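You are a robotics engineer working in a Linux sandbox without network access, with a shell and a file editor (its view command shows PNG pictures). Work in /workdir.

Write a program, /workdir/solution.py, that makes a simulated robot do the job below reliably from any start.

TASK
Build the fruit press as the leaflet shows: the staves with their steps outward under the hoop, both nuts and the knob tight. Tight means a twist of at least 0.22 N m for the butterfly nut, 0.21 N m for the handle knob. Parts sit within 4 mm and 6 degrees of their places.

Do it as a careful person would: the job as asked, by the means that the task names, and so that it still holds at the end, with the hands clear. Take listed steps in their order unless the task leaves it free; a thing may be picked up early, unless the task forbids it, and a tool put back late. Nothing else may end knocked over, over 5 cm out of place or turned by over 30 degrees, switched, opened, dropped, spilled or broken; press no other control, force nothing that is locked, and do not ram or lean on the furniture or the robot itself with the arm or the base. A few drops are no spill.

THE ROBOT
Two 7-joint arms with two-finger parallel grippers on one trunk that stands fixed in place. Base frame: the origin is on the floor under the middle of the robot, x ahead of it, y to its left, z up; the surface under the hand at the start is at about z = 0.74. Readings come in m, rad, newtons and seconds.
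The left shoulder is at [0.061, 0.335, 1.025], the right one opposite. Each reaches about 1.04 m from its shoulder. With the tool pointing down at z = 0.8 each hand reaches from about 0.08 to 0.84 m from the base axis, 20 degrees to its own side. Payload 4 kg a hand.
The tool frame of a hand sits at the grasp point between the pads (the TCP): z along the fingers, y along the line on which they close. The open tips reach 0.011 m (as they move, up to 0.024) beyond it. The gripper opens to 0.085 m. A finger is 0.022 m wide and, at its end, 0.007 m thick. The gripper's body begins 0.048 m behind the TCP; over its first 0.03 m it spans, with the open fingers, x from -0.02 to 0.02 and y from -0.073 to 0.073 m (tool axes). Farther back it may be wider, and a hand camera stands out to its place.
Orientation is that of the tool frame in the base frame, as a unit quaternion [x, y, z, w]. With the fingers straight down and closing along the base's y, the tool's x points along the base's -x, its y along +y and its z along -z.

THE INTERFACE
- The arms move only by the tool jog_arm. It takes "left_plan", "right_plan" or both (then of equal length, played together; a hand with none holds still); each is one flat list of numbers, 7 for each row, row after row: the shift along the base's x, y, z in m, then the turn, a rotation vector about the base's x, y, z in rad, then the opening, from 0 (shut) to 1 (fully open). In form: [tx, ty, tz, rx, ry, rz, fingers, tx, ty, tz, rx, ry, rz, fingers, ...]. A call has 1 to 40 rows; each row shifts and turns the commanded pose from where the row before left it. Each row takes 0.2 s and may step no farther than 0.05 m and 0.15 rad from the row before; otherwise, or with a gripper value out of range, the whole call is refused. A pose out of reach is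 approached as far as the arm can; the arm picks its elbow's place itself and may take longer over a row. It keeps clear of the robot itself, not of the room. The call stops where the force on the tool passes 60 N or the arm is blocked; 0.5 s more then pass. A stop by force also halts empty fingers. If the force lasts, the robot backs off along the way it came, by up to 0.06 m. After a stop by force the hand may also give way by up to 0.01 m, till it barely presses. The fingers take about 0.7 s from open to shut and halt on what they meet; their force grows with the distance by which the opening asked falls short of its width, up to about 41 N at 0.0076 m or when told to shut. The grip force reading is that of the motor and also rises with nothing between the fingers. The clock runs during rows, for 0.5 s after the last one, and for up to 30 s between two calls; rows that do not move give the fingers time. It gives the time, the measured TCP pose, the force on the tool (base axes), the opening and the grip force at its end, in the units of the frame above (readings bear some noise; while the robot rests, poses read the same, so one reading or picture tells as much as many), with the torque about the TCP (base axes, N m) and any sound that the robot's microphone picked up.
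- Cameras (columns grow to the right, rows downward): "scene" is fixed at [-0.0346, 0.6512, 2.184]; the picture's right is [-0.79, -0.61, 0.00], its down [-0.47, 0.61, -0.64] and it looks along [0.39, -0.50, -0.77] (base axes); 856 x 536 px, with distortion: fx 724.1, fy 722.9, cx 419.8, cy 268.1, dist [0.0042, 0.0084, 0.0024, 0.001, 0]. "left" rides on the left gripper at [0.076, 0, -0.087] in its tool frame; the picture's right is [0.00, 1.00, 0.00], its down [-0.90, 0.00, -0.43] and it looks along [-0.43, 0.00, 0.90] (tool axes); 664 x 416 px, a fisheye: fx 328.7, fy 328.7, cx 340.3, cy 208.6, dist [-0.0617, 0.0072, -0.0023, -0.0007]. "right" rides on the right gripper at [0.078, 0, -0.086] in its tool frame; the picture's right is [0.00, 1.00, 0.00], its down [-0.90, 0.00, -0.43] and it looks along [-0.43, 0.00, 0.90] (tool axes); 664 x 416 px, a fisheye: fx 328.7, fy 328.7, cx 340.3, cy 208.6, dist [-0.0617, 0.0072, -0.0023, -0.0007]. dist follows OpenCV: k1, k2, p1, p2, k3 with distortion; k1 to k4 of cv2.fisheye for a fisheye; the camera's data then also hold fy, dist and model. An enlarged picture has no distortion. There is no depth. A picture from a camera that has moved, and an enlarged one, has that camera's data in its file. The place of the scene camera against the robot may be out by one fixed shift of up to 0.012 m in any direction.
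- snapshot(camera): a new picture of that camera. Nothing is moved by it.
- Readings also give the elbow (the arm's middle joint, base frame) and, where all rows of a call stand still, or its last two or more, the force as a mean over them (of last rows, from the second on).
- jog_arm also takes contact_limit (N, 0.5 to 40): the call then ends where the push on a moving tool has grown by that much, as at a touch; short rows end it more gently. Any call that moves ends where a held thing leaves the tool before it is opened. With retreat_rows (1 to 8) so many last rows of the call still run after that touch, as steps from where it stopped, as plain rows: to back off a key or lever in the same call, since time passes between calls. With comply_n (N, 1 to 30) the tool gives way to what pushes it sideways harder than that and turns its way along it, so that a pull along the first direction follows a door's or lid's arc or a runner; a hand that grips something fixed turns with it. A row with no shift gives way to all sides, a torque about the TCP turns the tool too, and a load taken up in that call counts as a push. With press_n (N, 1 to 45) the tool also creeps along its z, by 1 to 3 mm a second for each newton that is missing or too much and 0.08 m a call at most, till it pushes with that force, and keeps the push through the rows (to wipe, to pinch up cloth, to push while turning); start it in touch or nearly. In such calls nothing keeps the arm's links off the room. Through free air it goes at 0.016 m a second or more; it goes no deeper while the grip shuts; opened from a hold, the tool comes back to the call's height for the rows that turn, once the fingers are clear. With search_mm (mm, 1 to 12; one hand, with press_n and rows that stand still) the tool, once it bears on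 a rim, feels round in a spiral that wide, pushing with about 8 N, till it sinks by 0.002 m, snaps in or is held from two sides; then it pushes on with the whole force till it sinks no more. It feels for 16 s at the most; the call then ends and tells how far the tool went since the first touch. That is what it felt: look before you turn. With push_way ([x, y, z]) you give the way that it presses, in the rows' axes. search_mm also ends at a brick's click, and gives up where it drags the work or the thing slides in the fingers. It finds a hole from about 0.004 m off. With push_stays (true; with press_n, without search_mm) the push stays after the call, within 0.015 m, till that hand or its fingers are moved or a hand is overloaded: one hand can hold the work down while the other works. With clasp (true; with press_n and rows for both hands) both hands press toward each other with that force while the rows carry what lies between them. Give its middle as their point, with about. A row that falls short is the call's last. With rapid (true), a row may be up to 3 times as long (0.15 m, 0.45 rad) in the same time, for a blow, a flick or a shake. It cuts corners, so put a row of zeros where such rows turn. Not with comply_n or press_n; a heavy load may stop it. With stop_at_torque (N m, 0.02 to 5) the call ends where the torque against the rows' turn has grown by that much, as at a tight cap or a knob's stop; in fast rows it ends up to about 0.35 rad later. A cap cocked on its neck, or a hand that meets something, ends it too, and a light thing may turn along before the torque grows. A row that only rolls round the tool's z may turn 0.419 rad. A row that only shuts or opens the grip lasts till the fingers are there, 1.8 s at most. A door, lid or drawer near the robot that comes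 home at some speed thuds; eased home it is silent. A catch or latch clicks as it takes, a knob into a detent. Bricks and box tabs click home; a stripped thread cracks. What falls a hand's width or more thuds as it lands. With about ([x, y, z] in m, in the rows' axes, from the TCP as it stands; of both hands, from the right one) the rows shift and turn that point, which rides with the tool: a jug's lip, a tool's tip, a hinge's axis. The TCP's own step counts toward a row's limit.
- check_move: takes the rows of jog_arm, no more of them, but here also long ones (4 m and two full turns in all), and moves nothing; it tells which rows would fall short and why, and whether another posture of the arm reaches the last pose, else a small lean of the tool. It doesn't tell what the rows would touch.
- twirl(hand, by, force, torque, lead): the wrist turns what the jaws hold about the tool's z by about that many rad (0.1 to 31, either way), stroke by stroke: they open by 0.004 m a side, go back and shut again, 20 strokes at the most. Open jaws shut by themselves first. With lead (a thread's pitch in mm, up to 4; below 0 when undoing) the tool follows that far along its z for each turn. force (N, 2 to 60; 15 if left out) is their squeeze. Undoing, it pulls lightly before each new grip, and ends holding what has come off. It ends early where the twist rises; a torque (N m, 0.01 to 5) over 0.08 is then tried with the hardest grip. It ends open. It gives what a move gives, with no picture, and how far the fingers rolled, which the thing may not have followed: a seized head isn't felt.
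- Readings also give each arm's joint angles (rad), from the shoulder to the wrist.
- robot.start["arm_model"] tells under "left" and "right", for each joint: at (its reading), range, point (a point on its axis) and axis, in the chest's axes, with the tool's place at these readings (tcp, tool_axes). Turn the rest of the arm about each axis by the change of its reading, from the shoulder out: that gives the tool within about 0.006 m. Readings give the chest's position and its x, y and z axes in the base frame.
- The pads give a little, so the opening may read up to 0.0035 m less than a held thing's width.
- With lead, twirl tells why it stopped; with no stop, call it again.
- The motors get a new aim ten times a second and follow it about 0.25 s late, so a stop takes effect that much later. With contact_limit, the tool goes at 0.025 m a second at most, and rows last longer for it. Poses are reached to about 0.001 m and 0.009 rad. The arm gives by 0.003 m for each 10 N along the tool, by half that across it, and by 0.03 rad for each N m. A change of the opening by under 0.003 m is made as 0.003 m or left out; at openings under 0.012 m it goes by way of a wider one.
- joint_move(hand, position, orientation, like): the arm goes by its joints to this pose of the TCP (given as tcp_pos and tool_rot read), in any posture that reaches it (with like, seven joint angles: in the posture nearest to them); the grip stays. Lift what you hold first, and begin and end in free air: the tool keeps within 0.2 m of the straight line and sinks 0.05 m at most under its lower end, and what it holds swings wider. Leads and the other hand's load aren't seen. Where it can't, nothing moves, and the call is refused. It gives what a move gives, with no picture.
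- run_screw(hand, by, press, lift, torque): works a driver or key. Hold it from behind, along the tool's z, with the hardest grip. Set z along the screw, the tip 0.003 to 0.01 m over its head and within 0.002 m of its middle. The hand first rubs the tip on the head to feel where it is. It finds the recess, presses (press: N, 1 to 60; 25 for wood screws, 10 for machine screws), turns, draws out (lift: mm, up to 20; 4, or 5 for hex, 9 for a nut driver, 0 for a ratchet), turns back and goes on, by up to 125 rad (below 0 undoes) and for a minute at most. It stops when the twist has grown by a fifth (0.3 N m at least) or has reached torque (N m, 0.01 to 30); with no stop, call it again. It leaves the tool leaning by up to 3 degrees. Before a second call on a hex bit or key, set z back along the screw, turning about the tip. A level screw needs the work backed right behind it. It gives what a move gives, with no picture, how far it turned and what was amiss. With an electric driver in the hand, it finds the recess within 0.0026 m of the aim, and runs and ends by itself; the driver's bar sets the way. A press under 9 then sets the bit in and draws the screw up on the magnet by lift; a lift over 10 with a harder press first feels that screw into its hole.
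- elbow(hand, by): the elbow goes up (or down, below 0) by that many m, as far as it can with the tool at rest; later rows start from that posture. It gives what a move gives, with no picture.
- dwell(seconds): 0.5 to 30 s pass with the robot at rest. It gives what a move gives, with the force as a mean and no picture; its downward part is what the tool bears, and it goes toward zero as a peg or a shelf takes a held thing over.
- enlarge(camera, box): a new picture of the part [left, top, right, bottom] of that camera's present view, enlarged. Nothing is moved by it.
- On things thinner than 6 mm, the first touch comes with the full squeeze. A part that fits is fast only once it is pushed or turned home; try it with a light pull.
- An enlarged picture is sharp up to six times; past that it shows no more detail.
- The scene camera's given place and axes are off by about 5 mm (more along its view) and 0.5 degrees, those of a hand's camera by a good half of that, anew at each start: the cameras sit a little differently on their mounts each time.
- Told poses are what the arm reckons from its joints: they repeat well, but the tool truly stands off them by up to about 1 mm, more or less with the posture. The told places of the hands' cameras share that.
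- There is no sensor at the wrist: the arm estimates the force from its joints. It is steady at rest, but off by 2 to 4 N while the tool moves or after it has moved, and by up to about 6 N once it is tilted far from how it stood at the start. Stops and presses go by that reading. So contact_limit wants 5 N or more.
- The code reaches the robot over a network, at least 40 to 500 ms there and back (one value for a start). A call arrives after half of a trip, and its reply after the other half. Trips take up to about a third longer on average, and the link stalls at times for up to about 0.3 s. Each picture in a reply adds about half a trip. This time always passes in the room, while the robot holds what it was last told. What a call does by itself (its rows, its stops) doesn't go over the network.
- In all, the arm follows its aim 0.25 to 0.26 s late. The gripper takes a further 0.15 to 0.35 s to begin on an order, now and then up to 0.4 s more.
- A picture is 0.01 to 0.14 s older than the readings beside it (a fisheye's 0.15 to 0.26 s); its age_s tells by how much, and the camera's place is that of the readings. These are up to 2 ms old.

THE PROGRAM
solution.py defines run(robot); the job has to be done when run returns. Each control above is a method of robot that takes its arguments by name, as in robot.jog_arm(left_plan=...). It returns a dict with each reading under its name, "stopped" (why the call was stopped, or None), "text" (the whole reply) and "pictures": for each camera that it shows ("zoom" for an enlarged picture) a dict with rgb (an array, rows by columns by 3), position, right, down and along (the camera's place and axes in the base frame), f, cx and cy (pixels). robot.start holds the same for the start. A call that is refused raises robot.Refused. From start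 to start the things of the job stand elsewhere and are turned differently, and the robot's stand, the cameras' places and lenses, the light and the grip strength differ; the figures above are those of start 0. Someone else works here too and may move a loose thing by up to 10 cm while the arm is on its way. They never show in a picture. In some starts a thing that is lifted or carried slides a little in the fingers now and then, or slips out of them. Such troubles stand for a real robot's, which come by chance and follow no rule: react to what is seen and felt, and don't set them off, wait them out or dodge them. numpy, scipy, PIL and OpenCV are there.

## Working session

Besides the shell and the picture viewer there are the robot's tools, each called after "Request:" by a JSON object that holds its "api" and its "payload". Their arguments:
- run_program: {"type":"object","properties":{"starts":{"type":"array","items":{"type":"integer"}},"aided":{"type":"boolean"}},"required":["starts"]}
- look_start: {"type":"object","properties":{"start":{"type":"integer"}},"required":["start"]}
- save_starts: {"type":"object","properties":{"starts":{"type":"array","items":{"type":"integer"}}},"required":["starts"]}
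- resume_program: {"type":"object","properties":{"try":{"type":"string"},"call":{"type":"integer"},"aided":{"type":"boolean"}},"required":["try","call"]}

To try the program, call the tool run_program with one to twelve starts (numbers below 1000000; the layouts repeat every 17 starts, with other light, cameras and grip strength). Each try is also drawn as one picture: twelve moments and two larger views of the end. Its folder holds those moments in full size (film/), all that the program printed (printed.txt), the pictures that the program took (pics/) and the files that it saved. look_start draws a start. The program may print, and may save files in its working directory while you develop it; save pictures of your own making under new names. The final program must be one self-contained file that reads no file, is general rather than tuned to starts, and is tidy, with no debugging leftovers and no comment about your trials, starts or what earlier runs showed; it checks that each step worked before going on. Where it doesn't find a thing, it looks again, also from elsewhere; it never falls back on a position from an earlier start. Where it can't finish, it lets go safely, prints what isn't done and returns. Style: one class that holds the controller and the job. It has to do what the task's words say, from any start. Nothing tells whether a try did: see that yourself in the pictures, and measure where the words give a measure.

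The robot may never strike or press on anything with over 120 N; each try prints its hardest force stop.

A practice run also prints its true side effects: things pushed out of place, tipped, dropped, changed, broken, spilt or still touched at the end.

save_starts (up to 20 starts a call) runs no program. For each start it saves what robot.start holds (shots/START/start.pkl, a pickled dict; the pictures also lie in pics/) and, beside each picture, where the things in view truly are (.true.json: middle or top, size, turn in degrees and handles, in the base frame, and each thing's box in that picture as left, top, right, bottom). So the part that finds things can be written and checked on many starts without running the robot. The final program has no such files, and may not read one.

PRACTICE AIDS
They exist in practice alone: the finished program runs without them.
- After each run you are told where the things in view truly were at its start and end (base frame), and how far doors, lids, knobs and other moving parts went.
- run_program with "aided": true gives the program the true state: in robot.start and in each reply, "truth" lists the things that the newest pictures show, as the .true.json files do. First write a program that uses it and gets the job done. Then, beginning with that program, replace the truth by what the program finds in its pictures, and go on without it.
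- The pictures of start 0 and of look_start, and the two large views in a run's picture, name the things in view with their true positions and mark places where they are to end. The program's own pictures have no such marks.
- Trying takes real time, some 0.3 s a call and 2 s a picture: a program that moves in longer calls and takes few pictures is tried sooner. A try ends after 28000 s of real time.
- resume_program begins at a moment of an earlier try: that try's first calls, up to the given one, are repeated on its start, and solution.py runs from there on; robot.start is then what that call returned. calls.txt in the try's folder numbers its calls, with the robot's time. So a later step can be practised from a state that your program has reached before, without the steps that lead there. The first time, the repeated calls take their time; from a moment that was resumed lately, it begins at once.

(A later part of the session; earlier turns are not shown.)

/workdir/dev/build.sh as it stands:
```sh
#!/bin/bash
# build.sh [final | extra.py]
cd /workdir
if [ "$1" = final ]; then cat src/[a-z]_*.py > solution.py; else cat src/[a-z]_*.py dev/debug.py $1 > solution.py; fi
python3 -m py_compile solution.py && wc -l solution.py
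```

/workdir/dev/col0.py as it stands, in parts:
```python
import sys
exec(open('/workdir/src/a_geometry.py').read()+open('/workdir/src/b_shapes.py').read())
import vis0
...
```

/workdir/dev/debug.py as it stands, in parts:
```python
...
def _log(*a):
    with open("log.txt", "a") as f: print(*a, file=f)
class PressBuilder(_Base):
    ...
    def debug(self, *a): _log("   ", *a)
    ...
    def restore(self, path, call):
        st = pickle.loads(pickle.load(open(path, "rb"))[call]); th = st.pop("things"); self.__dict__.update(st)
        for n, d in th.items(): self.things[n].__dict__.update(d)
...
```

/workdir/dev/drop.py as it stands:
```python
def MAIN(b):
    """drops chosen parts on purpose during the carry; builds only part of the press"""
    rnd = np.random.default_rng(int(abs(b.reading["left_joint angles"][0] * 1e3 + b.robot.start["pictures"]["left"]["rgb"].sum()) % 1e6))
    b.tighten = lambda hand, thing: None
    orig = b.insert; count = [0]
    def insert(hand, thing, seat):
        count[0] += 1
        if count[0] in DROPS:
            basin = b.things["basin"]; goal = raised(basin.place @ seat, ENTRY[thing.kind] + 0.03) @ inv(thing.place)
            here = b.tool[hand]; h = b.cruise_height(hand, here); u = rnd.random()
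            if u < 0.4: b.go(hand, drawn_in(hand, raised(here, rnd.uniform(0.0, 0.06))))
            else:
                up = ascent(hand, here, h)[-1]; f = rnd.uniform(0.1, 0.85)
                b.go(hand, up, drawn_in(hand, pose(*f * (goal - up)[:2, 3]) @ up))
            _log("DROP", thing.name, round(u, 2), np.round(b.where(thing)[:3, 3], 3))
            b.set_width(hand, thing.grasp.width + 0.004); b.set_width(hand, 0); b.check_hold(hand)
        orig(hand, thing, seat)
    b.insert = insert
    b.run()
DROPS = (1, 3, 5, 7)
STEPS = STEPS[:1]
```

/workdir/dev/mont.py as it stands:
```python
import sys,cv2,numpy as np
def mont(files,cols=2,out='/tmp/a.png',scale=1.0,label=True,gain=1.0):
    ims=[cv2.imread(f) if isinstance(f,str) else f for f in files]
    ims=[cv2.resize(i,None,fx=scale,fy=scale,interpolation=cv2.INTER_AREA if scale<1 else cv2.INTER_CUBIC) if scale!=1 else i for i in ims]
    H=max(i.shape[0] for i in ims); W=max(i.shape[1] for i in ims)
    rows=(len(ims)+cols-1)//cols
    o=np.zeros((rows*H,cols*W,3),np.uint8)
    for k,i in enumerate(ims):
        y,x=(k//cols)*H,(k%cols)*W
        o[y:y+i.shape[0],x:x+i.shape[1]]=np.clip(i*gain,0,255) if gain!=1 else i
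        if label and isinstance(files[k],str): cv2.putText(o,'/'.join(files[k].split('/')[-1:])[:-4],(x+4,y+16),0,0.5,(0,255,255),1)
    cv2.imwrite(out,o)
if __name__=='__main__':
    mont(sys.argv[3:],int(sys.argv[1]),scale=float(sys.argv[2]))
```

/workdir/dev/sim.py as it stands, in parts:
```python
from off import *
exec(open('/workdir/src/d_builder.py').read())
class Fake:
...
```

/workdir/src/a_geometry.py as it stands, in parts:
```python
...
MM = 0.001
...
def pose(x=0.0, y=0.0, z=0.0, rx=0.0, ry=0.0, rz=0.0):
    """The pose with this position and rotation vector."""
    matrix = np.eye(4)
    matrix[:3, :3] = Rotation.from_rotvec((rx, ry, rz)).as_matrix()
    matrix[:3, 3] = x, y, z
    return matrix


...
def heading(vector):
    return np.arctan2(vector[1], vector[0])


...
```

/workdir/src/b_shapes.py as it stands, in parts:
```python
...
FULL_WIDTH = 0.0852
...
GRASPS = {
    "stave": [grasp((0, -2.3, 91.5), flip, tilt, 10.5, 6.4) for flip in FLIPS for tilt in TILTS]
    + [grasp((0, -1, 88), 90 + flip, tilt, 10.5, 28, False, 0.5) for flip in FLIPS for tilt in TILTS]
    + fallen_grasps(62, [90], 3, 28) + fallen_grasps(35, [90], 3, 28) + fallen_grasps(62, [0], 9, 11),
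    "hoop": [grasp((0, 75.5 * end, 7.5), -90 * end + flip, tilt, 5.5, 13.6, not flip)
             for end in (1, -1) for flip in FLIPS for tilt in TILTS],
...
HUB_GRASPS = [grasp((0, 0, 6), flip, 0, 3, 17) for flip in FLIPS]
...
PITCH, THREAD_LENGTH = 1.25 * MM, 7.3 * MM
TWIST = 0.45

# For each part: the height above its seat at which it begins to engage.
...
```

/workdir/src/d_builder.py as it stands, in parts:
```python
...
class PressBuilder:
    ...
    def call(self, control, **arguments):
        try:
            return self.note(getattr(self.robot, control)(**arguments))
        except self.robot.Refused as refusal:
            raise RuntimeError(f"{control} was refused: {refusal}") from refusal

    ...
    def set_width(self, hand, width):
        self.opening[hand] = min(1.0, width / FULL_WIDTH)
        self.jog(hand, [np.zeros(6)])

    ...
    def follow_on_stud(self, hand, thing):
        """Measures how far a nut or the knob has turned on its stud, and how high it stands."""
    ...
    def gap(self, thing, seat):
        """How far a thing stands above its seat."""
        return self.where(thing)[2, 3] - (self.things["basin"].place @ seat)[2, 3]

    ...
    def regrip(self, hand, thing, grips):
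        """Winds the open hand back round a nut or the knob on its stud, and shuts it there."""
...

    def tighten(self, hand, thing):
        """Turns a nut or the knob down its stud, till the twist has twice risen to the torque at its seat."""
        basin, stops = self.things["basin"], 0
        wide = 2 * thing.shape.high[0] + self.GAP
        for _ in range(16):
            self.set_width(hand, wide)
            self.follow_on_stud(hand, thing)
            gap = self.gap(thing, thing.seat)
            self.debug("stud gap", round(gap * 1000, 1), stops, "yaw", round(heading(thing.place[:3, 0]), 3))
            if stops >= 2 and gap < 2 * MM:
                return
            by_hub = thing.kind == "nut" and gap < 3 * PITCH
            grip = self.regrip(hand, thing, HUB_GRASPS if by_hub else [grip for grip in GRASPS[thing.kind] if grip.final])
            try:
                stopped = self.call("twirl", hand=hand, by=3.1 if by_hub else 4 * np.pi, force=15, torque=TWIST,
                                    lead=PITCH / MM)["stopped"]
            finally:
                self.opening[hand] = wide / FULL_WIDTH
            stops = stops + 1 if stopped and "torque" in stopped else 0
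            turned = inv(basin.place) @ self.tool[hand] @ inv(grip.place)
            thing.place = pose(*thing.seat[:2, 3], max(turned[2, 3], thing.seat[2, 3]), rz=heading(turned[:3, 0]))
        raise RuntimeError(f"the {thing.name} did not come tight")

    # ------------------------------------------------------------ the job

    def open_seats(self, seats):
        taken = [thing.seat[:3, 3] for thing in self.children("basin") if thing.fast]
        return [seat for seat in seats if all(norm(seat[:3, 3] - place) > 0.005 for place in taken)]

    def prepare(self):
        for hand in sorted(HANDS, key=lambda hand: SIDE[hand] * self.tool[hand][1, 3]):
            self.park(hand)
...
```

Request:
{"api": "resume_program", "payload": {"try": "024_start9", "call": 557, "aided": true}}

```text
start 9: the program ran to its end; ended at 1768 s after 65 calls; force stops 0; side effects: press knob is still touched; picture: runs/028_start9/film.png
truly, at the start (base frame, m): press basin middle [0.489, -0.012, 0.829], turned -98.0 degrees; stave middle [0.529, 0.337, 0.796], turned 91.0 degrees; stave middle [0.529, 0.301, 0.796], turned 91.0 degrees; stave middle [0.53, 0.265, 0.796], turned 91.0 degrees; stave middle [0.531, 0.229, 0.796], turned 91.0 degrees; stave middle [0.532, 0.193, 0.796], turned 91.0 degrees; stave middle [0.701, 0.324, 0.796], turned 78.0 degrees; stave middle [0.694, 0.289, 0.796], turned 78.0 degrees; stave middle [0.686, 0.254, 0.796], turned 78.0 degrees; stave middle [0.679, 0.219, 0.796], turned 78.0 degrees; stave middle [0.671, 0.184, 0.796], turned 78.0 degrees; hoop middle [0.413, 0.252, 0.748], turned 169.0 degrees; press beam middle [0.728, -0.322, 0.796], turned -149.0 degrees; press handle middle [0.665, -0.022, 0.746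], turned -119.0 degrees; butterfly nut middle [0.481, -0.255, 0.75], turned -37.0 degrees; butterfly nut middle [0.447, -0.197, 0.75], turned -146.0 degrees
truly, at the end (base frame, m): press basin middle [0.489, -0.012, 0.829], turned -98.0 degrees; stave middle [0.465, 0.025, 0.8], turned 46.0 degrees; stave middle [0.559, -0.022, 0.8], turned -98.0 degrees; stave middle [0.553, 0.012, 0.8], turned -62.0 degrees; stave middle [0.544, -0.053, 0.8], turned -134.0 degrees; stave middle [0.528, 0.036, 0.8], turned -26.0 degrees; stave middle [0.48, -0.064, 0.8], turned 153.0 degrees; stave middle [0.455, -0.04, 0.8], turned 117.0 degrees; stave middle [0.513, -0.069, 0.8], turned -170.0 degrees; stave middle [0.449, -0.006, 0.8], turned 81.0 degrees; stave middle [0.495, 0.04, 0.8], turned 10.0 degrees; hoop middle [0.504, -0.015, 0.837], turned 82.0 degrees; press beam middle [0.504, -0.015, 0.896], turned 82.0 degrees; press handle middle [0.504, -0.015, 0.935], turned 81.0 degrees; butterfly nut middle [0.518, 0.083, 0.912], turned -81.0 degrees; butterfly nut middle [0.49, -0.111, 0.912], turned -172.0 degrees
```

```bash
cd /workdir/runs/028_start9 && grep -E "PROBE|^gap|truth|TEXT|Error" log.txt | sed -e 's/np.float64//g' | cut -c1-420
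```

```text
truth []
PROBE -1 [(0.2, (1.472), 0.0296), (0.25, (1.463), 0.0296), (0.3, (1.45), 0.0293), (0.2, (1.439), 0.0293), (0.17, (1.422), 0.0293), (0.13, (1.412), 0.0293), (0.09, (1.402), 0.0289), (0.09, (1.391), 0.0289), (0.15, (1.378), 0.0289), (0.14, (1.371), 0.0289)]
gap 0.00033122294651832807 -1.2427327790452638
gap 0.33 0.0003265812666328749 -1.242798368543161
      TEXT fingers rolled: 0.192 | strokes: 2 | stopped: the twist at the wrist rose to the torque asked for
gap 0.33 0.00035435430988162153 -1.2462678682117252
      TEXT fingers rolled: 0.192 | strokes: 2 | stopped: the twist at the wrist rose to the torque asked for
gap 0.38 0.00031322047037107836 -1.250135825254463
      TEXT fingers rolled: 3.107 | strokes: 3
gap 0.38 0.0003862372855034657 -1.2516747948048468
      TEXT fingers rolled: 3.107 | strokes: 3
gap 0.45 0.0004485517421566332 -1.2680752972614742
      TEXT fingers rolled: 3.107 | strokes: 3
gap 0.45 0.0005225861373301388 -1.2746707656521044
      TEXT fingers rolled: 0.192 | strokes: 2 | stopped: the twist at the wrist rose to the torque asked for
PROBE 1 [(-0.07, (1.449), 0.0296), (-0.18, (1.458), 0.0296), (-0.07, (1.468), 0.0296), (-0.18, (1.485), 0.0296), (-0.22, (1.493), 0.0296), (-0.19, (1.507), 0.0296), (-0.2, (1.523), 0.0296), (-0.16, (1.534), 0.0296), (0.02, (1.545), 0.03), (-0.12, (1.557), 0.03), (-0.09, (1.568), 0.03), (-0.04, (1.582), 0.03)]
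```

```bash
cd /workdir
cat > dev/x.py <<'EOF'
def MAIN(b):
    b.restore("/workdir/runs/024_start9/states.pkl", 557); b.moments = 1
    hand = "right"; knob = b.things["knob"]; b.opening[hand] = 0.047 / FULL_WIDTH
    def look(tag):
        b.set_width(hand, 0.048); b.follow_on_stud(hand, knob)
        y = heading(knob.place[:3, 0]); _log("LOOK", tag, "gap %.1f" % (b.gap(knob, knob.seat) * 1000), "yaw30 %.3f" % (y % (np.pi / 6)))
    def turn(**k):
        b.regrip(hand, knob, [g for g in GRASPS["knob"] if g.final])
        r = b.call("twirl", hand=hand, **k); b.opening[hand] = 0.048 / FULL_WIDTH
        look(f"{k} rolled {r.get('fingers rolled')} {r['stopped']}")
    look("start")
    for _ in range(2): turn(by=-0.8, force=60, lead=-1.25)
    for torque in (0.06, 0.06, 0.06, 0.12, 0.18, 0.24, 0.3, 0.36, 0.45, 0.45, 0.6, 0.6):
        turn(by=1.5, force=15, torque=torque, lead=1.25)
EOF
dev/build.sh dev/x.py
```

```text
1609 solution.py
```

Request:
{"api": "resume_program", "payload": {"try": "024_start9", "call": 557, "aided": true}}

```text
start 9: the program ran to its end; ended at 1830 s after 74 calls; force stops 0; side effects: none; picture: runs/029_start9/film.png
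truly, at the start (base frame, m): press basin middle [0.489, -0.012, 0.829], turned -98.0 degrees; stave middle [0.529, 0.337, 0.796], turned 91.0 degrees; stave middle [0.529, 0.301, 0.796], turned 91.0 degrees; stave middle [0.53, 0.265, 0.796], turned 91.0 degrees; stave middle [0.531, 0.229, 0.796], turned 91.0 degrees; stave middle [0.532, 0.193, 0.796], turned 91.0 degrees; stave middle [0.701, 0.324, 0.796], turned 78.0 degrees; stave middle [0.694, 0.289, 0.796], turned 78.0 degrees; stave middle [0.686, 0.254, 0.796], turned 78.0 degrees; stave middle [0.679, 0.219, 0.796], turned 78.0 degrees; stave middle [0.671, 0.184, 0.796], turned 78.0 degrees; hoop middle [0.413, 0.252, 0.748], turned 169.0 degrees; press beam middle [0.728, -0.322, 0.796], turned -149.0 degrees; press handle middle [0.665, -0.022, 0.746], turned -119.0 degrees; butterfly nut middle [0.481, -0.255, 0.75], turned -37.0 degrees; butterfly nut middle [0.447, -0.197, 0.75], turned -146.0 degrees
truly, at the end (base frame, m): press basin middle [0.489, -0.012, 0.829], turned -98.0 degrees; stave middle [0.465, 0.025, 0.8], turned 46.0 degrees; stave middle [0.559, -0.022, 0.8], turned -98.0 degrees; stave middle [0.553, 0.012, 0.8], turned -62.0 degrees; stave middle [0.544, -0.053, 0.8], turned -134.0 degrees; stave middle [0.528, 0.036, 0.8], turned -26.0 degrees; stave middle [0.48, -0.064, 0.8], turned 153.0 degrees; stave middle [0.455, -0.04, 0.8], turned 117.0 degrees; stave middle [0.513, -0.069, 0.8], turned -170.0 degrees; stave middle [0.449, -0.006, 0.8], turned 81.0 degrees; stave middle [0.495, 0.04, 0.8], turned 10.0 degrees; hoop middle [0.504, -0.015, 0.837], turned 82.0 degrees; press beam middle [0.504, -0.015, 0.896], turned 82.0 degrees; press handle middle [0.504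, -0.015, 0.935], turned 81.0 degrees; butterfly nut middle [0.518, 0.083, 0.912], turned -81.0 degrees; butterfly nut middle [0.49, -0.111, 0.912], turned -172.0 degrees
```

```bash
cd /workdir/runs/029_start9 && grep -E "LOOK|Error|sound" log.txt | sed -e "s/'force': 15, //; s/, 'lead': 1.25//; s/the twist at the wrist//" | cut -c1-200
```

```text
LOOK start gap 0.5 yaw30 0.329
LOOK {'by': -0.8, 'force': 60, 'lead': -1.25} rolled -0.803 None gap -0.1 yaw30 0.087
LOOK {'by': -0.8, 'force': 60, 'lead': -1.25} rolled -0.803 None gap -0.1 yaw30 0.360
LOOK {'by': 1.5, 'torque': 0.06} rolled 0.716  rose to the torque asked for gap 0.3 yaw30 0.066
LOOK {'by': 1.5, 'torque': 0.06} rolled 0.017  rose to the torque asked for gap 0.4 yaw30 0.093
LOOK {'by': 1.5, 'torque': 0.06} rolled 0.017  rose to the torque asked for gap 0.6 yaw30 0.126
LOOK {'by': 1.5, 'torque': 0.12} rolled 0.035  rose to the torque asked for gap 0.4 yaw30 0.023
LOOK {'by': 1.5, 'torque': 0.18} rolled 0.035  rose to the torque asked for gap 0.4 yaw30 0.495
LOOK {'by': 1.5, 'torque': 0.24} rolled 0.192  rose to the torque asked for gap 0.3 yaw30 0.443
LOOK {'by': 1.5, 'torque': 0.3} rolled 0.192  rose to the torque asked for gap 0.3 yaw30 0.342
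LOOK {'by': 1.5, 'torque': 0.36} rolled 0.035  rose to the torque asked for gap 0.3 yaw30 0.370
LOOK {'by': 1.5, 'torque': 0.45} rolled 0.175  rose to the torque asked for gap 0.3 yaw30 0.323
LOOK {'by': 1.5, 'torque': 0.45} rolled 1.501 None gap 0.1 yaw30 0.316
LOOK {'by': 1.5, 'torque': 0.6} rolled 1.501 None gap -0.0 yaw30 0.315
LOOK {'by': 1.5, 'torque': 0.6} rolled 1.501 None gap -0.3 yaw30 0.308
```

```bash
cd /workdir
python3 - <<'EOF'
p='/workdir/src/d_builder.py'; s=open(p).read()
a=s.index('    def tighten('); b=s.index('    # ------------------------------------------------------------ the job')
s=s[:a]+'''    def tighten(self, hand, thing):
        """Turns a nut or the knob down its stud, till it has come tight and a fresh grip hardly turns it further."""
        basin = self.things["basin"]
        wide = 2 * thing.shape.high[0] + self.GAP
        stops, slips, firm = 0, 0, False
        for _ in range(20):
            self.set_width(hand, wide)
            self.follow_on_stud(hand, thing)
            gap = self.gap(thing, thing.seat)
            self.debug("stud gap", round(gap * 1000, 1), stops, slips, "yaw", round(heading(thing.place[:3, 0]), 3))
            if firm and gap < 2 * MM:
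                return
            by_hub = thing.kind == "nut" and gap < 3 * PITCH
            grip = self.regrip(hand, thing, HUB_GRASPS if by_hub else [grip for grip in GRASPS[thing.kind] if grip.final])
            try:
                reply = self.call("twirl", hand=hand, by=3.1 if by_hub or gap < PITCH else 4 * np.pi, force=15,
                                  torque=TWIST if slips < 4 else TWIST_WHEN_SLIPPING, lead=PITCH / MM)
            finally:
                self.opening[hand] = wide / FULL_WIDTH
            stopped = "torque" in (reply["stopped"] or "")
            firm = stopped and stops > 0 and reply["fingers rolled"] < 1.2
            stops += stopped
            slips += not stopped and gap < PITCH
            turned = inv(basin.place) @ self.tool[hand] @ inv(grip.place)
            thing.place = pose(*thing.seat[:2, 3], max(turned[2, 3], thing.seat[2, 3]), rz=heading(turned[:3, 0]))
        raise RuntimeError(f"the {thing.name} did not come tight")

'''+s[b:]
open(p,'w').write(s)
p='/workdir/src/b_shapes.py'; s=open(p).read()
s=s.replace("TWIST = 0.45\n","TWIST, TWIST_WHEN_SLIPPING = 0.45, 0.33\n")
open(p,'w').write(s)
EOF
dev/build.sh dev/drop.py
```

```text
1620 solution.py
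```

Request:
{"api": "run_program", "payload": {"starts": [5,16,14]}}

```text
start 5: the program ran to its end; ended at 932 s after 465 calls; force stops 0; side effects: none; picture: runs/030_start5/film.png
truly, at the start (base frame, m): press basin middle [0.514, 0.08, 0.829], turned 177.0 degrees; stave middle [0.576, 0.418, 0.796], turned 93.0 degrees; stave middle [0.577, 0.382, 0.796], turned 93.0 degrees; stave middle [0.579, 0.346, 0.796], turned 93.0 degrees; stave middle [0.581, 0.31, 0.796], turned 93.0 degrees; stave middle [0.582, 0.274, 0.796], turned 93.0 degrees; stave middle [0.693, 0.357, 0.796], turned 83.0 degrees; stave middle [0.689, 0.321, 0.796], turned 83.0 degrees; stave middle [0.685, 0.285, 0.796], turned 83.0 degrees; stave middle [0.68, 0.25, 0.796], turned 83.0 degrees; stave middle [0.676, 0.214, 0.796], turned 83.0 degrees; hoop middle [0.424, 0.345, 0.748], turned -43.0 degrees; press beam middle [0.695, -0.204, 0.796], turned -80.0 degrees; press handle middle [0.515, -0.225, 0.746], turned 93.0 degrees; butterfly nut middle [0.41, -0.323, 0.75], turned 52.0 degrees; butterfly nut middle [0.458, -0.134, 0.75], turned 122.0 degrees
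truly, at the end (base frame, m): press basin middle [0.514, 0.08, 0.829], turned 177.0 degrees; stave middle [0.478, 0.021, 0.8], turned 141.0 degrees; stave middle [0.51, 0.009, 0.8], turned 177.0 degrees; stave middle [0.459, 0.05, 0.8], turned 105.0 degrees; stave middle [0.543, 0.018, 0.8], turned -147.0 degrees; stave middle [0.565, 0.044, 0.8], turned -111.0 degrees; stave middle [0.67, 0.284, 0.79], turned 83.0 degrees; stave middle [0.667, 0.167, 0.746], turned 79.0 degrees; stave middle [0.689, 0.285, 0.796], turned 83.0 degrees; stave middle [0.608, 0.119, 0.747], turned -151.0 degrees; stave middle [0.568, 0.196, 0.745], turned -26.0 degrees; hoop middle [0.424, 0.345, 0.748], turned -43.0 degrees; press beam middle [0.695, -0.204, 0.796], turned -80.0 degrees; press handle middle [0.515, -0.225, 0.746], turned 93.0 degrees; butterfly nut middle [0.41, -0.323, 0.75], turned 52.0 degrees; butterfly nut middle [0.458, -0.134, 0.75], turned 122.0 degrees
Setback: the stave 5 left the fingers.
Setback: the left hand was stopped: stopped in row 2 (left hand): the force on the tool changed by as much as was asked; the commanded pose now lies on the row's line, as far along as the tool got.
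Setback: the left hand was stopped: stopped in row 2 (left hand): the force on the tool changed by as much as was asked; the commanded pose now lies on the row's line, as far along as the tool got.
Setback: the left hand was stopped: stopped in row 2 (left hand): the force on the tool changed by as much as was asked; the commanded pose now lies on the row's line, as far along as the tool got.
Setback: the left hand was stopped: stopped in row 2 (left hand): the force on the tool changed by as much as was asked; the commanded pose now lies on the row's line, as far along as the tool got.
Setback: the left hand was stopped: stopped in row 2 (left hand): the force on the tool changed by as much as was asked; the commanded pose now lies on the row's line, as far along as the tool got.
Setback: the stave 4 left the fingers.
Setback: the left hand was stopped: stopped in row 2 (left hand): the force on the tool changed by as much as was asked; the commanded pose now lies on the row's line, as far along as the tool got.
Setback: the left hand was stopped: stopped in row 2 (left hand): the force on the tool changed by as much as was asked; the commanded pose now lies on the row's line, as far along as the tool got.
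Setback: the left hand was stopped: stopped in row 2 (left hand): the force on the tool changed by as much as was asked; the commanded pose now lies on the row's line, as far along as the tool got.
Setback: the stave 3 is not in its rack.
Setback: the stave 2 left the fingers.
Setback: the stave 1 left the fingers.
The press is built.

start 16: the program ran to its end; ended at 601 s after 260 calls; force stops 0; side effects: none; picture: runs/030_start16/film.png
truly, at the start (base frame, m): press basin middle [0.455, -0.052, 0.829], turned 83.0 degrees; stave middle [0.584, 0.294, 0.796], turned 89.0 degrees; stave middle [0.584, 0.258, 0.796], turned 89.0 degrees; stave middle [0.583, 0.222, 0.796], turned 89.0 degrees; stave middle [0.583, 0.186, 0.796], turned 89.0 degrees; stave middle [0.582, 0.15, 0.796], turned 89.0 degrees; stave middle [0.669, 0.253, 0.796], turned 87.0 degrees; stave middle [0.667, 0.217, 0.796], turned 87.0 degrees; stave middle [0.665, 0.181, 0.796], turned 87.0 degrees; stave middle [0.663, 0.145, 0.796], turned 87.0 degrees; stave middle [0.661, 0.109, 0.796], turned 87.0 degrees; hoop middle [0.437, 0.2, 0.748], turned 114.0 degrees; press beam middle [0.729, -0.364, 0.796], turned -160.0 degrees; press handle middle [0.518, -0.326, 0.746], turned -94.0 degrees; butterfly nut middle [0.702, -0.045, 0.75], turned 137.0 degrees; butterfly nut middle [0.46, -0.246, 0.75], turned 104.0 degrees
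truly, at the end (base frame, m): press basin middle [0.455, -0.052, 0.829], turned 83.0 degrees; stave middle [0.391, -0.077, 0.8], turned 119.0 degrees; stave middle [0.456, 0.195, 0.754], turned -78.0 degrees; stave middle [0.583, 0.222, 0.796], turned 89.0 degrees; stave middle [0.582, 0.186, 0.796], turned 89.0 degrees; stave middle [0.429, 0.004, 0.8], turned 11.0 degrees; stave middle [0.416, -0.1, 0.8], turned 155.0 degrees; stave middle [0.385, -0.043, 0.8], turned 83.0 degrees; stave middle [0.665, 0.181, 0.796], turned 87.0 degrees; stave middle [0.663, 0.145, 0.796], turned 86.0 degrees; stave middle [0.399, -0.012, 0.8], turned 47.0 degrees; hoop middle [0.437, 0.2, 0.748], turned 114.0 degrees; press beam middle [0.729, -0.364, 0.796], turned -160.0 degrees; press handle middle [0.518, -0.326, 0.746], turned -94.0 degrees; butterfly nut middle [0.702, -0.045, 0.75], turned 137.0 degrees; butterfly nut middle [0.46, -0.246, 0.75], turned 104.0 degrees
Setback: the stave 10 left the fingers.
Setback: the stave 5 left the fingers.
Setback: the stave 9 left the fingers.
Setback: the stave 1 left the fingers.
The press is built.

start 14: the program ran to its end; ended at 670 s after 312 calls; force stops 0; side effects: none; picture: runs/030_start14/film.png
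truly, at the start (base frame, m): press basin middle [0.446, -0.074, 0.829], turned 128.0 degrees; stave middle [0.516, 0.259, 0.796], turned 68.0 degrees; stave middle [0.502, 0.225, 0.796], turned 68.0 degrees; stave middle [0.488, 0.192, 0.796], turned 68.0 degrees; stave middle [0.475, 0.159, 0.796], turned 68.0 degrees; stave middle [0.461, 0.125, 0.796], turned 68.0 degrees; stave middle [0.595, 0.284, 0.796], turned 90.0 degrees; stave middle [0.595, 0.248, 0.796], turned 90.0 degrees; stave middle [0.595, 0.212, 0.796], turned 90.0 degrees; stave middle [0.595, 0.176, 0.796], turned 90.0 degrees; stave middle [0.594, 0.14, 0.796], turned 90.0 degrees; hoop middle [0.714, 0.006, 0.748], turned -169.0 degrees; press beam middle [0.717, -0.305, 0.796], turned 98.0 degrees; press handle middle [0.541, -0.369, 0.746], turned -65.0 degrees; butterfly nut middle [0.394, -0.311, 0.75], turned 158.0 degrees; butterfly nut middle [0.635, -0.149, 0.75], turned -12.0 degrees
truly, at the end (base frame, m): press basin middle [0.446, -0.074, 0.829], turned 128.0 degrees; stave middle [0.406, 0.074, 0.745], turned -3.0 degrees; stave middle [0.391, -0.117, 0.8], turned 128.0 degrees; stave middle [0.488, 0.192, 0.796], turned 68.0 degrees; stave middle [0.475, 0.159, 0.796], turned 68.0 degrees; stave middle [0.461, 0.125, 0.796], turned 68.0 degrees; stave middle [0.379, -0.085, 0.8], turned 92.0 degrees; stave middle [0.418, -0.137, 0.8], turned 165.0 degrees; stave middle [0.453, -0.136, 0.8], turned -160.0 degrees; stave middle [0.388, -0.052, 0.8], turned 56.0 degrees; stave middle [0.605, 0.14, 0.796], turned 93.0 degrees; hoop middle [0.714, 0.006, 0.748], turned -169.0 degrees; press beam middle [0.717, -0.305, 0.796], turned 98.0 degrees; press handle middle [0.541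, -0.369, 0.746], turned -65.0 degrees; butterfly nut middle [0.394, -0.311, 0.75], turned 158.0 degrees; butterfly nut middle [0.635, -0.149, 0.75], turned -12.0 degrees
Setback: the stave 10 left the fingers.
Setback: the stave 5 left the fingers.
Setback: the stave 4 left the fingers.
Setback: the stave 3 left the fingers.
Setback: the left hand was stopped: stopped in row 2 (left hand): the force on the tool changed by as much as was asked; the commanded pose now lies on the row's line, as far along as the tool got.
The press is built.
```

```bash
cd /workdir/runs && for d in 030_*; do echo == $d $(tail -1 $d/log.txt); grep -E "DROP|SETBACK|ANYHOW|SEARCH|Error|FIT|took" $d/log.txt | sed -e 's/  */ /g' | cut -c1-150 | head -50; done
```

```text
== 030_start14 real 879 {'jog_arm': 651.8, 'enlarge': 86.8, 'snapshot': 83.0}
 FIT stave 10 left 0.37
DROP stave 10 0.73 [ 0.425 -0.01 0.933]
 SETBACK the stave 10 left the fingers
SEARCH stave 10 views 15 20
 ANYHOW stave 10 [0.406 0.073 0.745] [0.65 0.62 0.54 0.48 0.48] [ 0.404 0.023 0.746 -1.575 0.042 -0.045]
 took 32
 FIT stave 9 left 0.35
 FIT stave 5 left 0.42
DROP stave 5 0.31 [0.596 0.285 0.783]
 SETBACK the stave 5 left the fingers
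SEARCH stave 5 views 34 39
 ANYHOW stave 5 [0.594 0.284 0.796] [0.75 0.59 0.55 0.48 0.48] [ 0.594 0.284 0.745 0.002 -0.003 1.564]
 took 30
 FIT stave 5 left 0.43
 FIT stave 4 left 0.41
DROP stave 4 0.25 [0.595 0.248 0.814]
 SETBACK the stave 4 left the fingers
SEARCH stave 4 views 53 58
 ANYHOW stave 4 [0.593 0.248 0.796] [0.82 0.81 0.71 0.7 0.7 ] [ 0.595 0.247 0.746 0.001 -0.002 1.568]
 took 30
 FIT stave 4 left 0.42
 FIT stave 3 left 0.52
DROP stave 3 0.72 [0.577 0.171 0.934]
 SETBACK the stave 3 left the fingers
SEARCH stave 3 views 72 77
 ANYHOW stave 3 [0.632 0.635 0.791] [0.15 0.12] [ 0.607 0.634 0.74 0. -0. 0.003]
 ANYHOW stave 3 [0.581 0.175 0.81 ] [0.51 0.48 0.47 0.43 0.43] [ 0.581 0.174 0.846 -2.105 2.188 0.047]
 took 51
 FIT stave 2 left 0.5
 SETBACK the left hand was stopped: stopped in row 2 (left hand): the force on the tool changed by as much as was asked; the commanded pose now lies o
SEARCH stave 3 views 92 97
 ANYHOW stave 3 [0.595 0.207 0.796] [0.45 0.43 0.41 0.41 0.39] [0.581 0.172 0.758 0.137 0.069 1.684]
 ANYHOW stave 3 [0.583 0.171 0.983] [0.82 0.62 0.6 0.6 0.52] [0.58 0.17 0.761 0.096 0.112 1.564]
 took 61
 FIT stave 3 left 0.91
 FIT stave 2 left 0.52
== 030_start16 real 781 {'jog_arm': 584.7, 'enlarge': 82.3, 'snapshot': 67.9}
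 FIT stave 10 left 0.34
DROP stave 10 0.32 [0.584 0.295 0.821]
 SETBACK the stave 10 left the fingers
SEARCH stave 10 views 15 20
 ANYHOW stave 10 [0.584 0.295 0.796] [0.72 0.5 0.49 0.45 0.42] [ 0.584 0.294 0.745 -0.003 0.001 1.544]
 took 33
 FIT stave 10 left 0.35
 FIT stave 5 left 0.39
DROP stave 5 0.03 [0.669 0.254 0.82 ]
 SETBACK the stave 5 left the fingers
SEARCH stave 5 views 34 39
 ANYHOW stave 5 [0.67 0.252 0.796] [0.81 0.67 0.66 0.64 0.5 ] [ 0.669 0.254 0.745 -0.005 -0.003 1.525]
 took 33
 FIT stave 5 left 0.4
 FIT stave 9 left 0.46
DROP stave 9 0.97 [0.558 0.222 0.933]
 SETBACK the stave 9 left the fingers
SEARCH stave 9 views 53 58
 ANYHOW stave 9 [0.457 0.196 0.754] [0.84 0.78 0.64 0.61 0.49] [ 0.504 0.206 0.763 1.427 -1.18 -0.954]
 took 32
 FIT stave 4 left 0.46
 FIT stave 1 left 0.56
DROP stave 1 0.22 [0.66 0.11 0.82]
 SETBACK the stave 1 left the fingers
SEARCH stave 1 views 72 77
 ANYHOW stave 1 [0.662 0.111 0.796] [0.83 0.65 0.65 0.63 0.51] [ 0.661 0.11 0.745 -0.001 -0.001 1.514]
 took 35
 FIT stave 1 left 0.56
 FIT stave 6 left 0.57
== 030_start5 real 1174 {'jog_arm': 906.0, 'enlarge': 83.6, 'snapshot': 116.8}
 FIT stave 5 left 0.36
DROP stave 5 0.7 [0.648 0.286 0.933]
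 SETBACK the stave 5 left the fingers
SEARCH stave 5 views 15 20
 ANYHOW stave 5 [0.655 0.286 0.791] [0.78 0.53 0.5 0.37 0.36] [0.657 0.285 0.743 0.225 0.209 1.477]
 took 30
 FIT stave 5 left 3.32
 SETBACK the left hand was stopped: stopped in row 2 (left hand): the force on the tool changed by as much as was asked; the commanded pose now lies o
 FIT stave 5 left 3.75
 SETBACK the left hand was stopped: stopped in row 2 (left hand): the force on the tool changed by as much as was asked; the commanded pose now lies o
 FIT stave 5 left 4.27
 SETBACK the left hand was stopped: stopped in row 2 (left hand): the force on the tool changed by as much as was asked; the commanded pose now lies o
 FIT stave 5 left 3.37
 SETBACK the left hand was stopped: stopped in row 2 (left hand): the force on the tool changed by as much as was asked; the commanded pose now lies o
 FIT stave 5 left 3.77
 SETBACK the left hand was stopped: stopped in row 2 (left hand): the force on the tool changed by as much as was asked; the commanded pose now lies o
 FIT stave 10 left 0.35
 FIT stave 4 left 0.45
DROP stave 4 0.99 [0.604 0.176 0.933]
 SETBACK the stave 4 left the fingers
SEARCH stave 4 views 74 79
 ANYHOW stave 4 [0.666 0.167 0.745] [0.77 0.61 0.57 0.5 0.44] [0.617 0.176 0.747 1.3 1.076 1.066]
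 took 28
 FIT stave 5 left 4.89
 SETBACK the left hand was stopped: stopped in row 2 (left hand): the force on the tool changed by as much as was asked; the commanded pose now lies o
 FIT stave 5 left 3.55
 SETBACK the left hand was stopped: stopped in row 2 (left hand): the force on the tool changed by as much as was asked; the commanded pose now lies o
 FIT stave 5 left 3.44
 SETBACK the left hand was stopped: stopped in row 2 (left hand): the force on the tool changed by as much as was asked; the commanded pose now lies o
 FIT stave 9 left 0.44
 FIT stave 3 left 0.46
 SETBACK the stave 3 is not in its rack
SEARCH stave 3 views 116 121
 ANYHOW stave 3 [0.689 0.284 0.797] [0.83 0.14] [0.684 0.285 0.746 0.081 0.073 1.449]
 took 27
 FIT stave 2 left 0.45
DROP stave 2 0.65 [0.607 0.185 0.932]
 SETBACK the stave 2 left the fingers
SEARCH stave 2 views 130 135
 ANYHOW stave 2 [0.608 0.119 0.749] [0.81 0.73 0.6 0.52 0.5 ] [ 0.584 0.164 0.746 -0.493 1.905 -1.962]
 took 29
 FIT stave 8 left 0.45
 FIT stave 1 left 0.53
DROP stave 1 0.69 [0.604 0.112 0.934]
 SETBACK the stave 1 left the fingers
SEARCH stave 1 views 149 154
 ANYHOW stave 1 [0.568 0.195 0.745] [0.77 0.68 0.6 0.57 0.48] [ 0.546 0.151 0.746 -1.544 0.347 -0.369]
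 took 28
 FIT stave 7 left 0.53
 FIT stave 6 left 0.63
```

```bash
cd /workdir
cd runs/030_start5 && awk '/FIT stave 5 left 3.32/{p=1} p' log.txt | cut -c1-150 | head -12; grep "contact_limit': 12.*STOP" log.txt | cut -c1-120; n=$(awk '/FIT stave 5 left 3.32/{p=1} p' log.txt | grep -m3 -oE "v[0-9]+ fit stave" | grep -oE "[0-9]+" | xargs printf "o%03d.jpg "); python3 ../../dev/mont.py 3 0.6 $n
```

```text
    FIT stave 5 left 3.32
#59 t121 jog_a l n2  [0.6591, 0.3347, 0.9577] F [1.3, -1.2, -0.2] w 0.0853 q7 -1.33 el 1.33 
#60 t128 jog_a l n29  [0.6571, 0.2848, 0.9576] F [2.2, -0.3, -0.4] w 0.0245 q7 1.522 el 1.22 
    v27 fit stave 5+0 ag 0.82 n 214 d [ 0.1  0.  -0.3 -1.2 -3.2 -5.4]
#62 t130 jog_a l n6  [0.6818, 0.2823, 0.8786] F [1.0, -1.1, 1.0] w 0.0245 q7 1.541 el 1.17 
    v28 fit stave 5+0 ag 0.86 n 169 d [-0.1 -0.1 -0.2 -0.   3.   4.9]
#64 t132 jog_a l n3 {'contact_limit': 12} [0.6887, 0.2818, 0.8694] F [2.2, -0.7, 2.8] w 0.0245 q7 1.541 el 1.16 STOP in row 2 (left hand): limit was a
    SETBACK the left hand was stopped: stopped in row 2 (left hand): the force on the tool changed by as much as was asked; the commanded pose now lie
#65 t133 jog_a l n1  [0.6869, 0.2818, 0.8697] F [2.3, -0.4, 2.4] w 0.0245 q7 1.539 el 1.16 
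#66 t134 jog_a r n1  [0.6, -0.4798, 1.05] F [-0.9, 0.9, 1.6] w 0.0853 q7 -1.286 el 1.37 
#67 t141 jog_a l n32  [0.4196, 0.4806, 1.0788] F [2.3, -0.2, 0.1] w 0.0245 q7 -1.079 el 1.44 
#68 t145 jog_a l n15  [0.4793, 0.0494, 1.0794] F [0.8, -0.3, -0.4] w 0.0853 q7 -2.11 el 1.4 
#64 t132 jog_a l n3 {'contact_limit': 12} [0.6887, 0.2818, 0.8694] F [2.2, -0.7, 2.8] w 0.0245 q7 1.541 el 1.16 STOP in 
#86 t178 jog_a l n3 {'contact_limit': 12} [0.6868, 0.2797, 0.8699] F [1.4, -0.3, 1.5] w 0.0245 q7 1.51 el 1.16 STOP in r
#108 t224 jog_a l n3 {'contact_limit': 12} [0.6866, 0.2778, 0.8702] F [0.2, -0.4, 2.6] w 0.0241 q7 1.497 el 1.16 STOP in
#130 t270 jog_a l n3 {'contact_limit': 12} [0.687, 0.2814, 0.8691] F [1.9, -1.5, 1.6] w 0.0248 q7 1.525 el 1.16 STOP in 
#152 t315 jog_a l n3 {'contact_limit': 12} [0.6845, 0.2799, 0.8703] F [0.9, -1.1, 2.4] w 0.0241 q7 1.511 el 1.15 STOP in
#229 t466 jog_a l n3 {'contact_limit': 12} [0.6868, 0.2759, 0.8703] F [1.6, -1.2, 0.5] w 0.0245 q7 1.461 el 1.15 STOP in
#251 t512 jog_a l n3 {'contact_limit': 12} [0.6862, 0.2823, 0.8695] F [1.1, -1.0, 0.0] w 0.0248 q7 1.475 el 1.16 STOP in
#273 t558 jog_a l n3 {'contact_limit': 12} [0.6864, 0.2813, 0.8694] F [1.8, -0.2, 0.2] w 0.0245 q7 1.477 el 1.16 STOP in
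```

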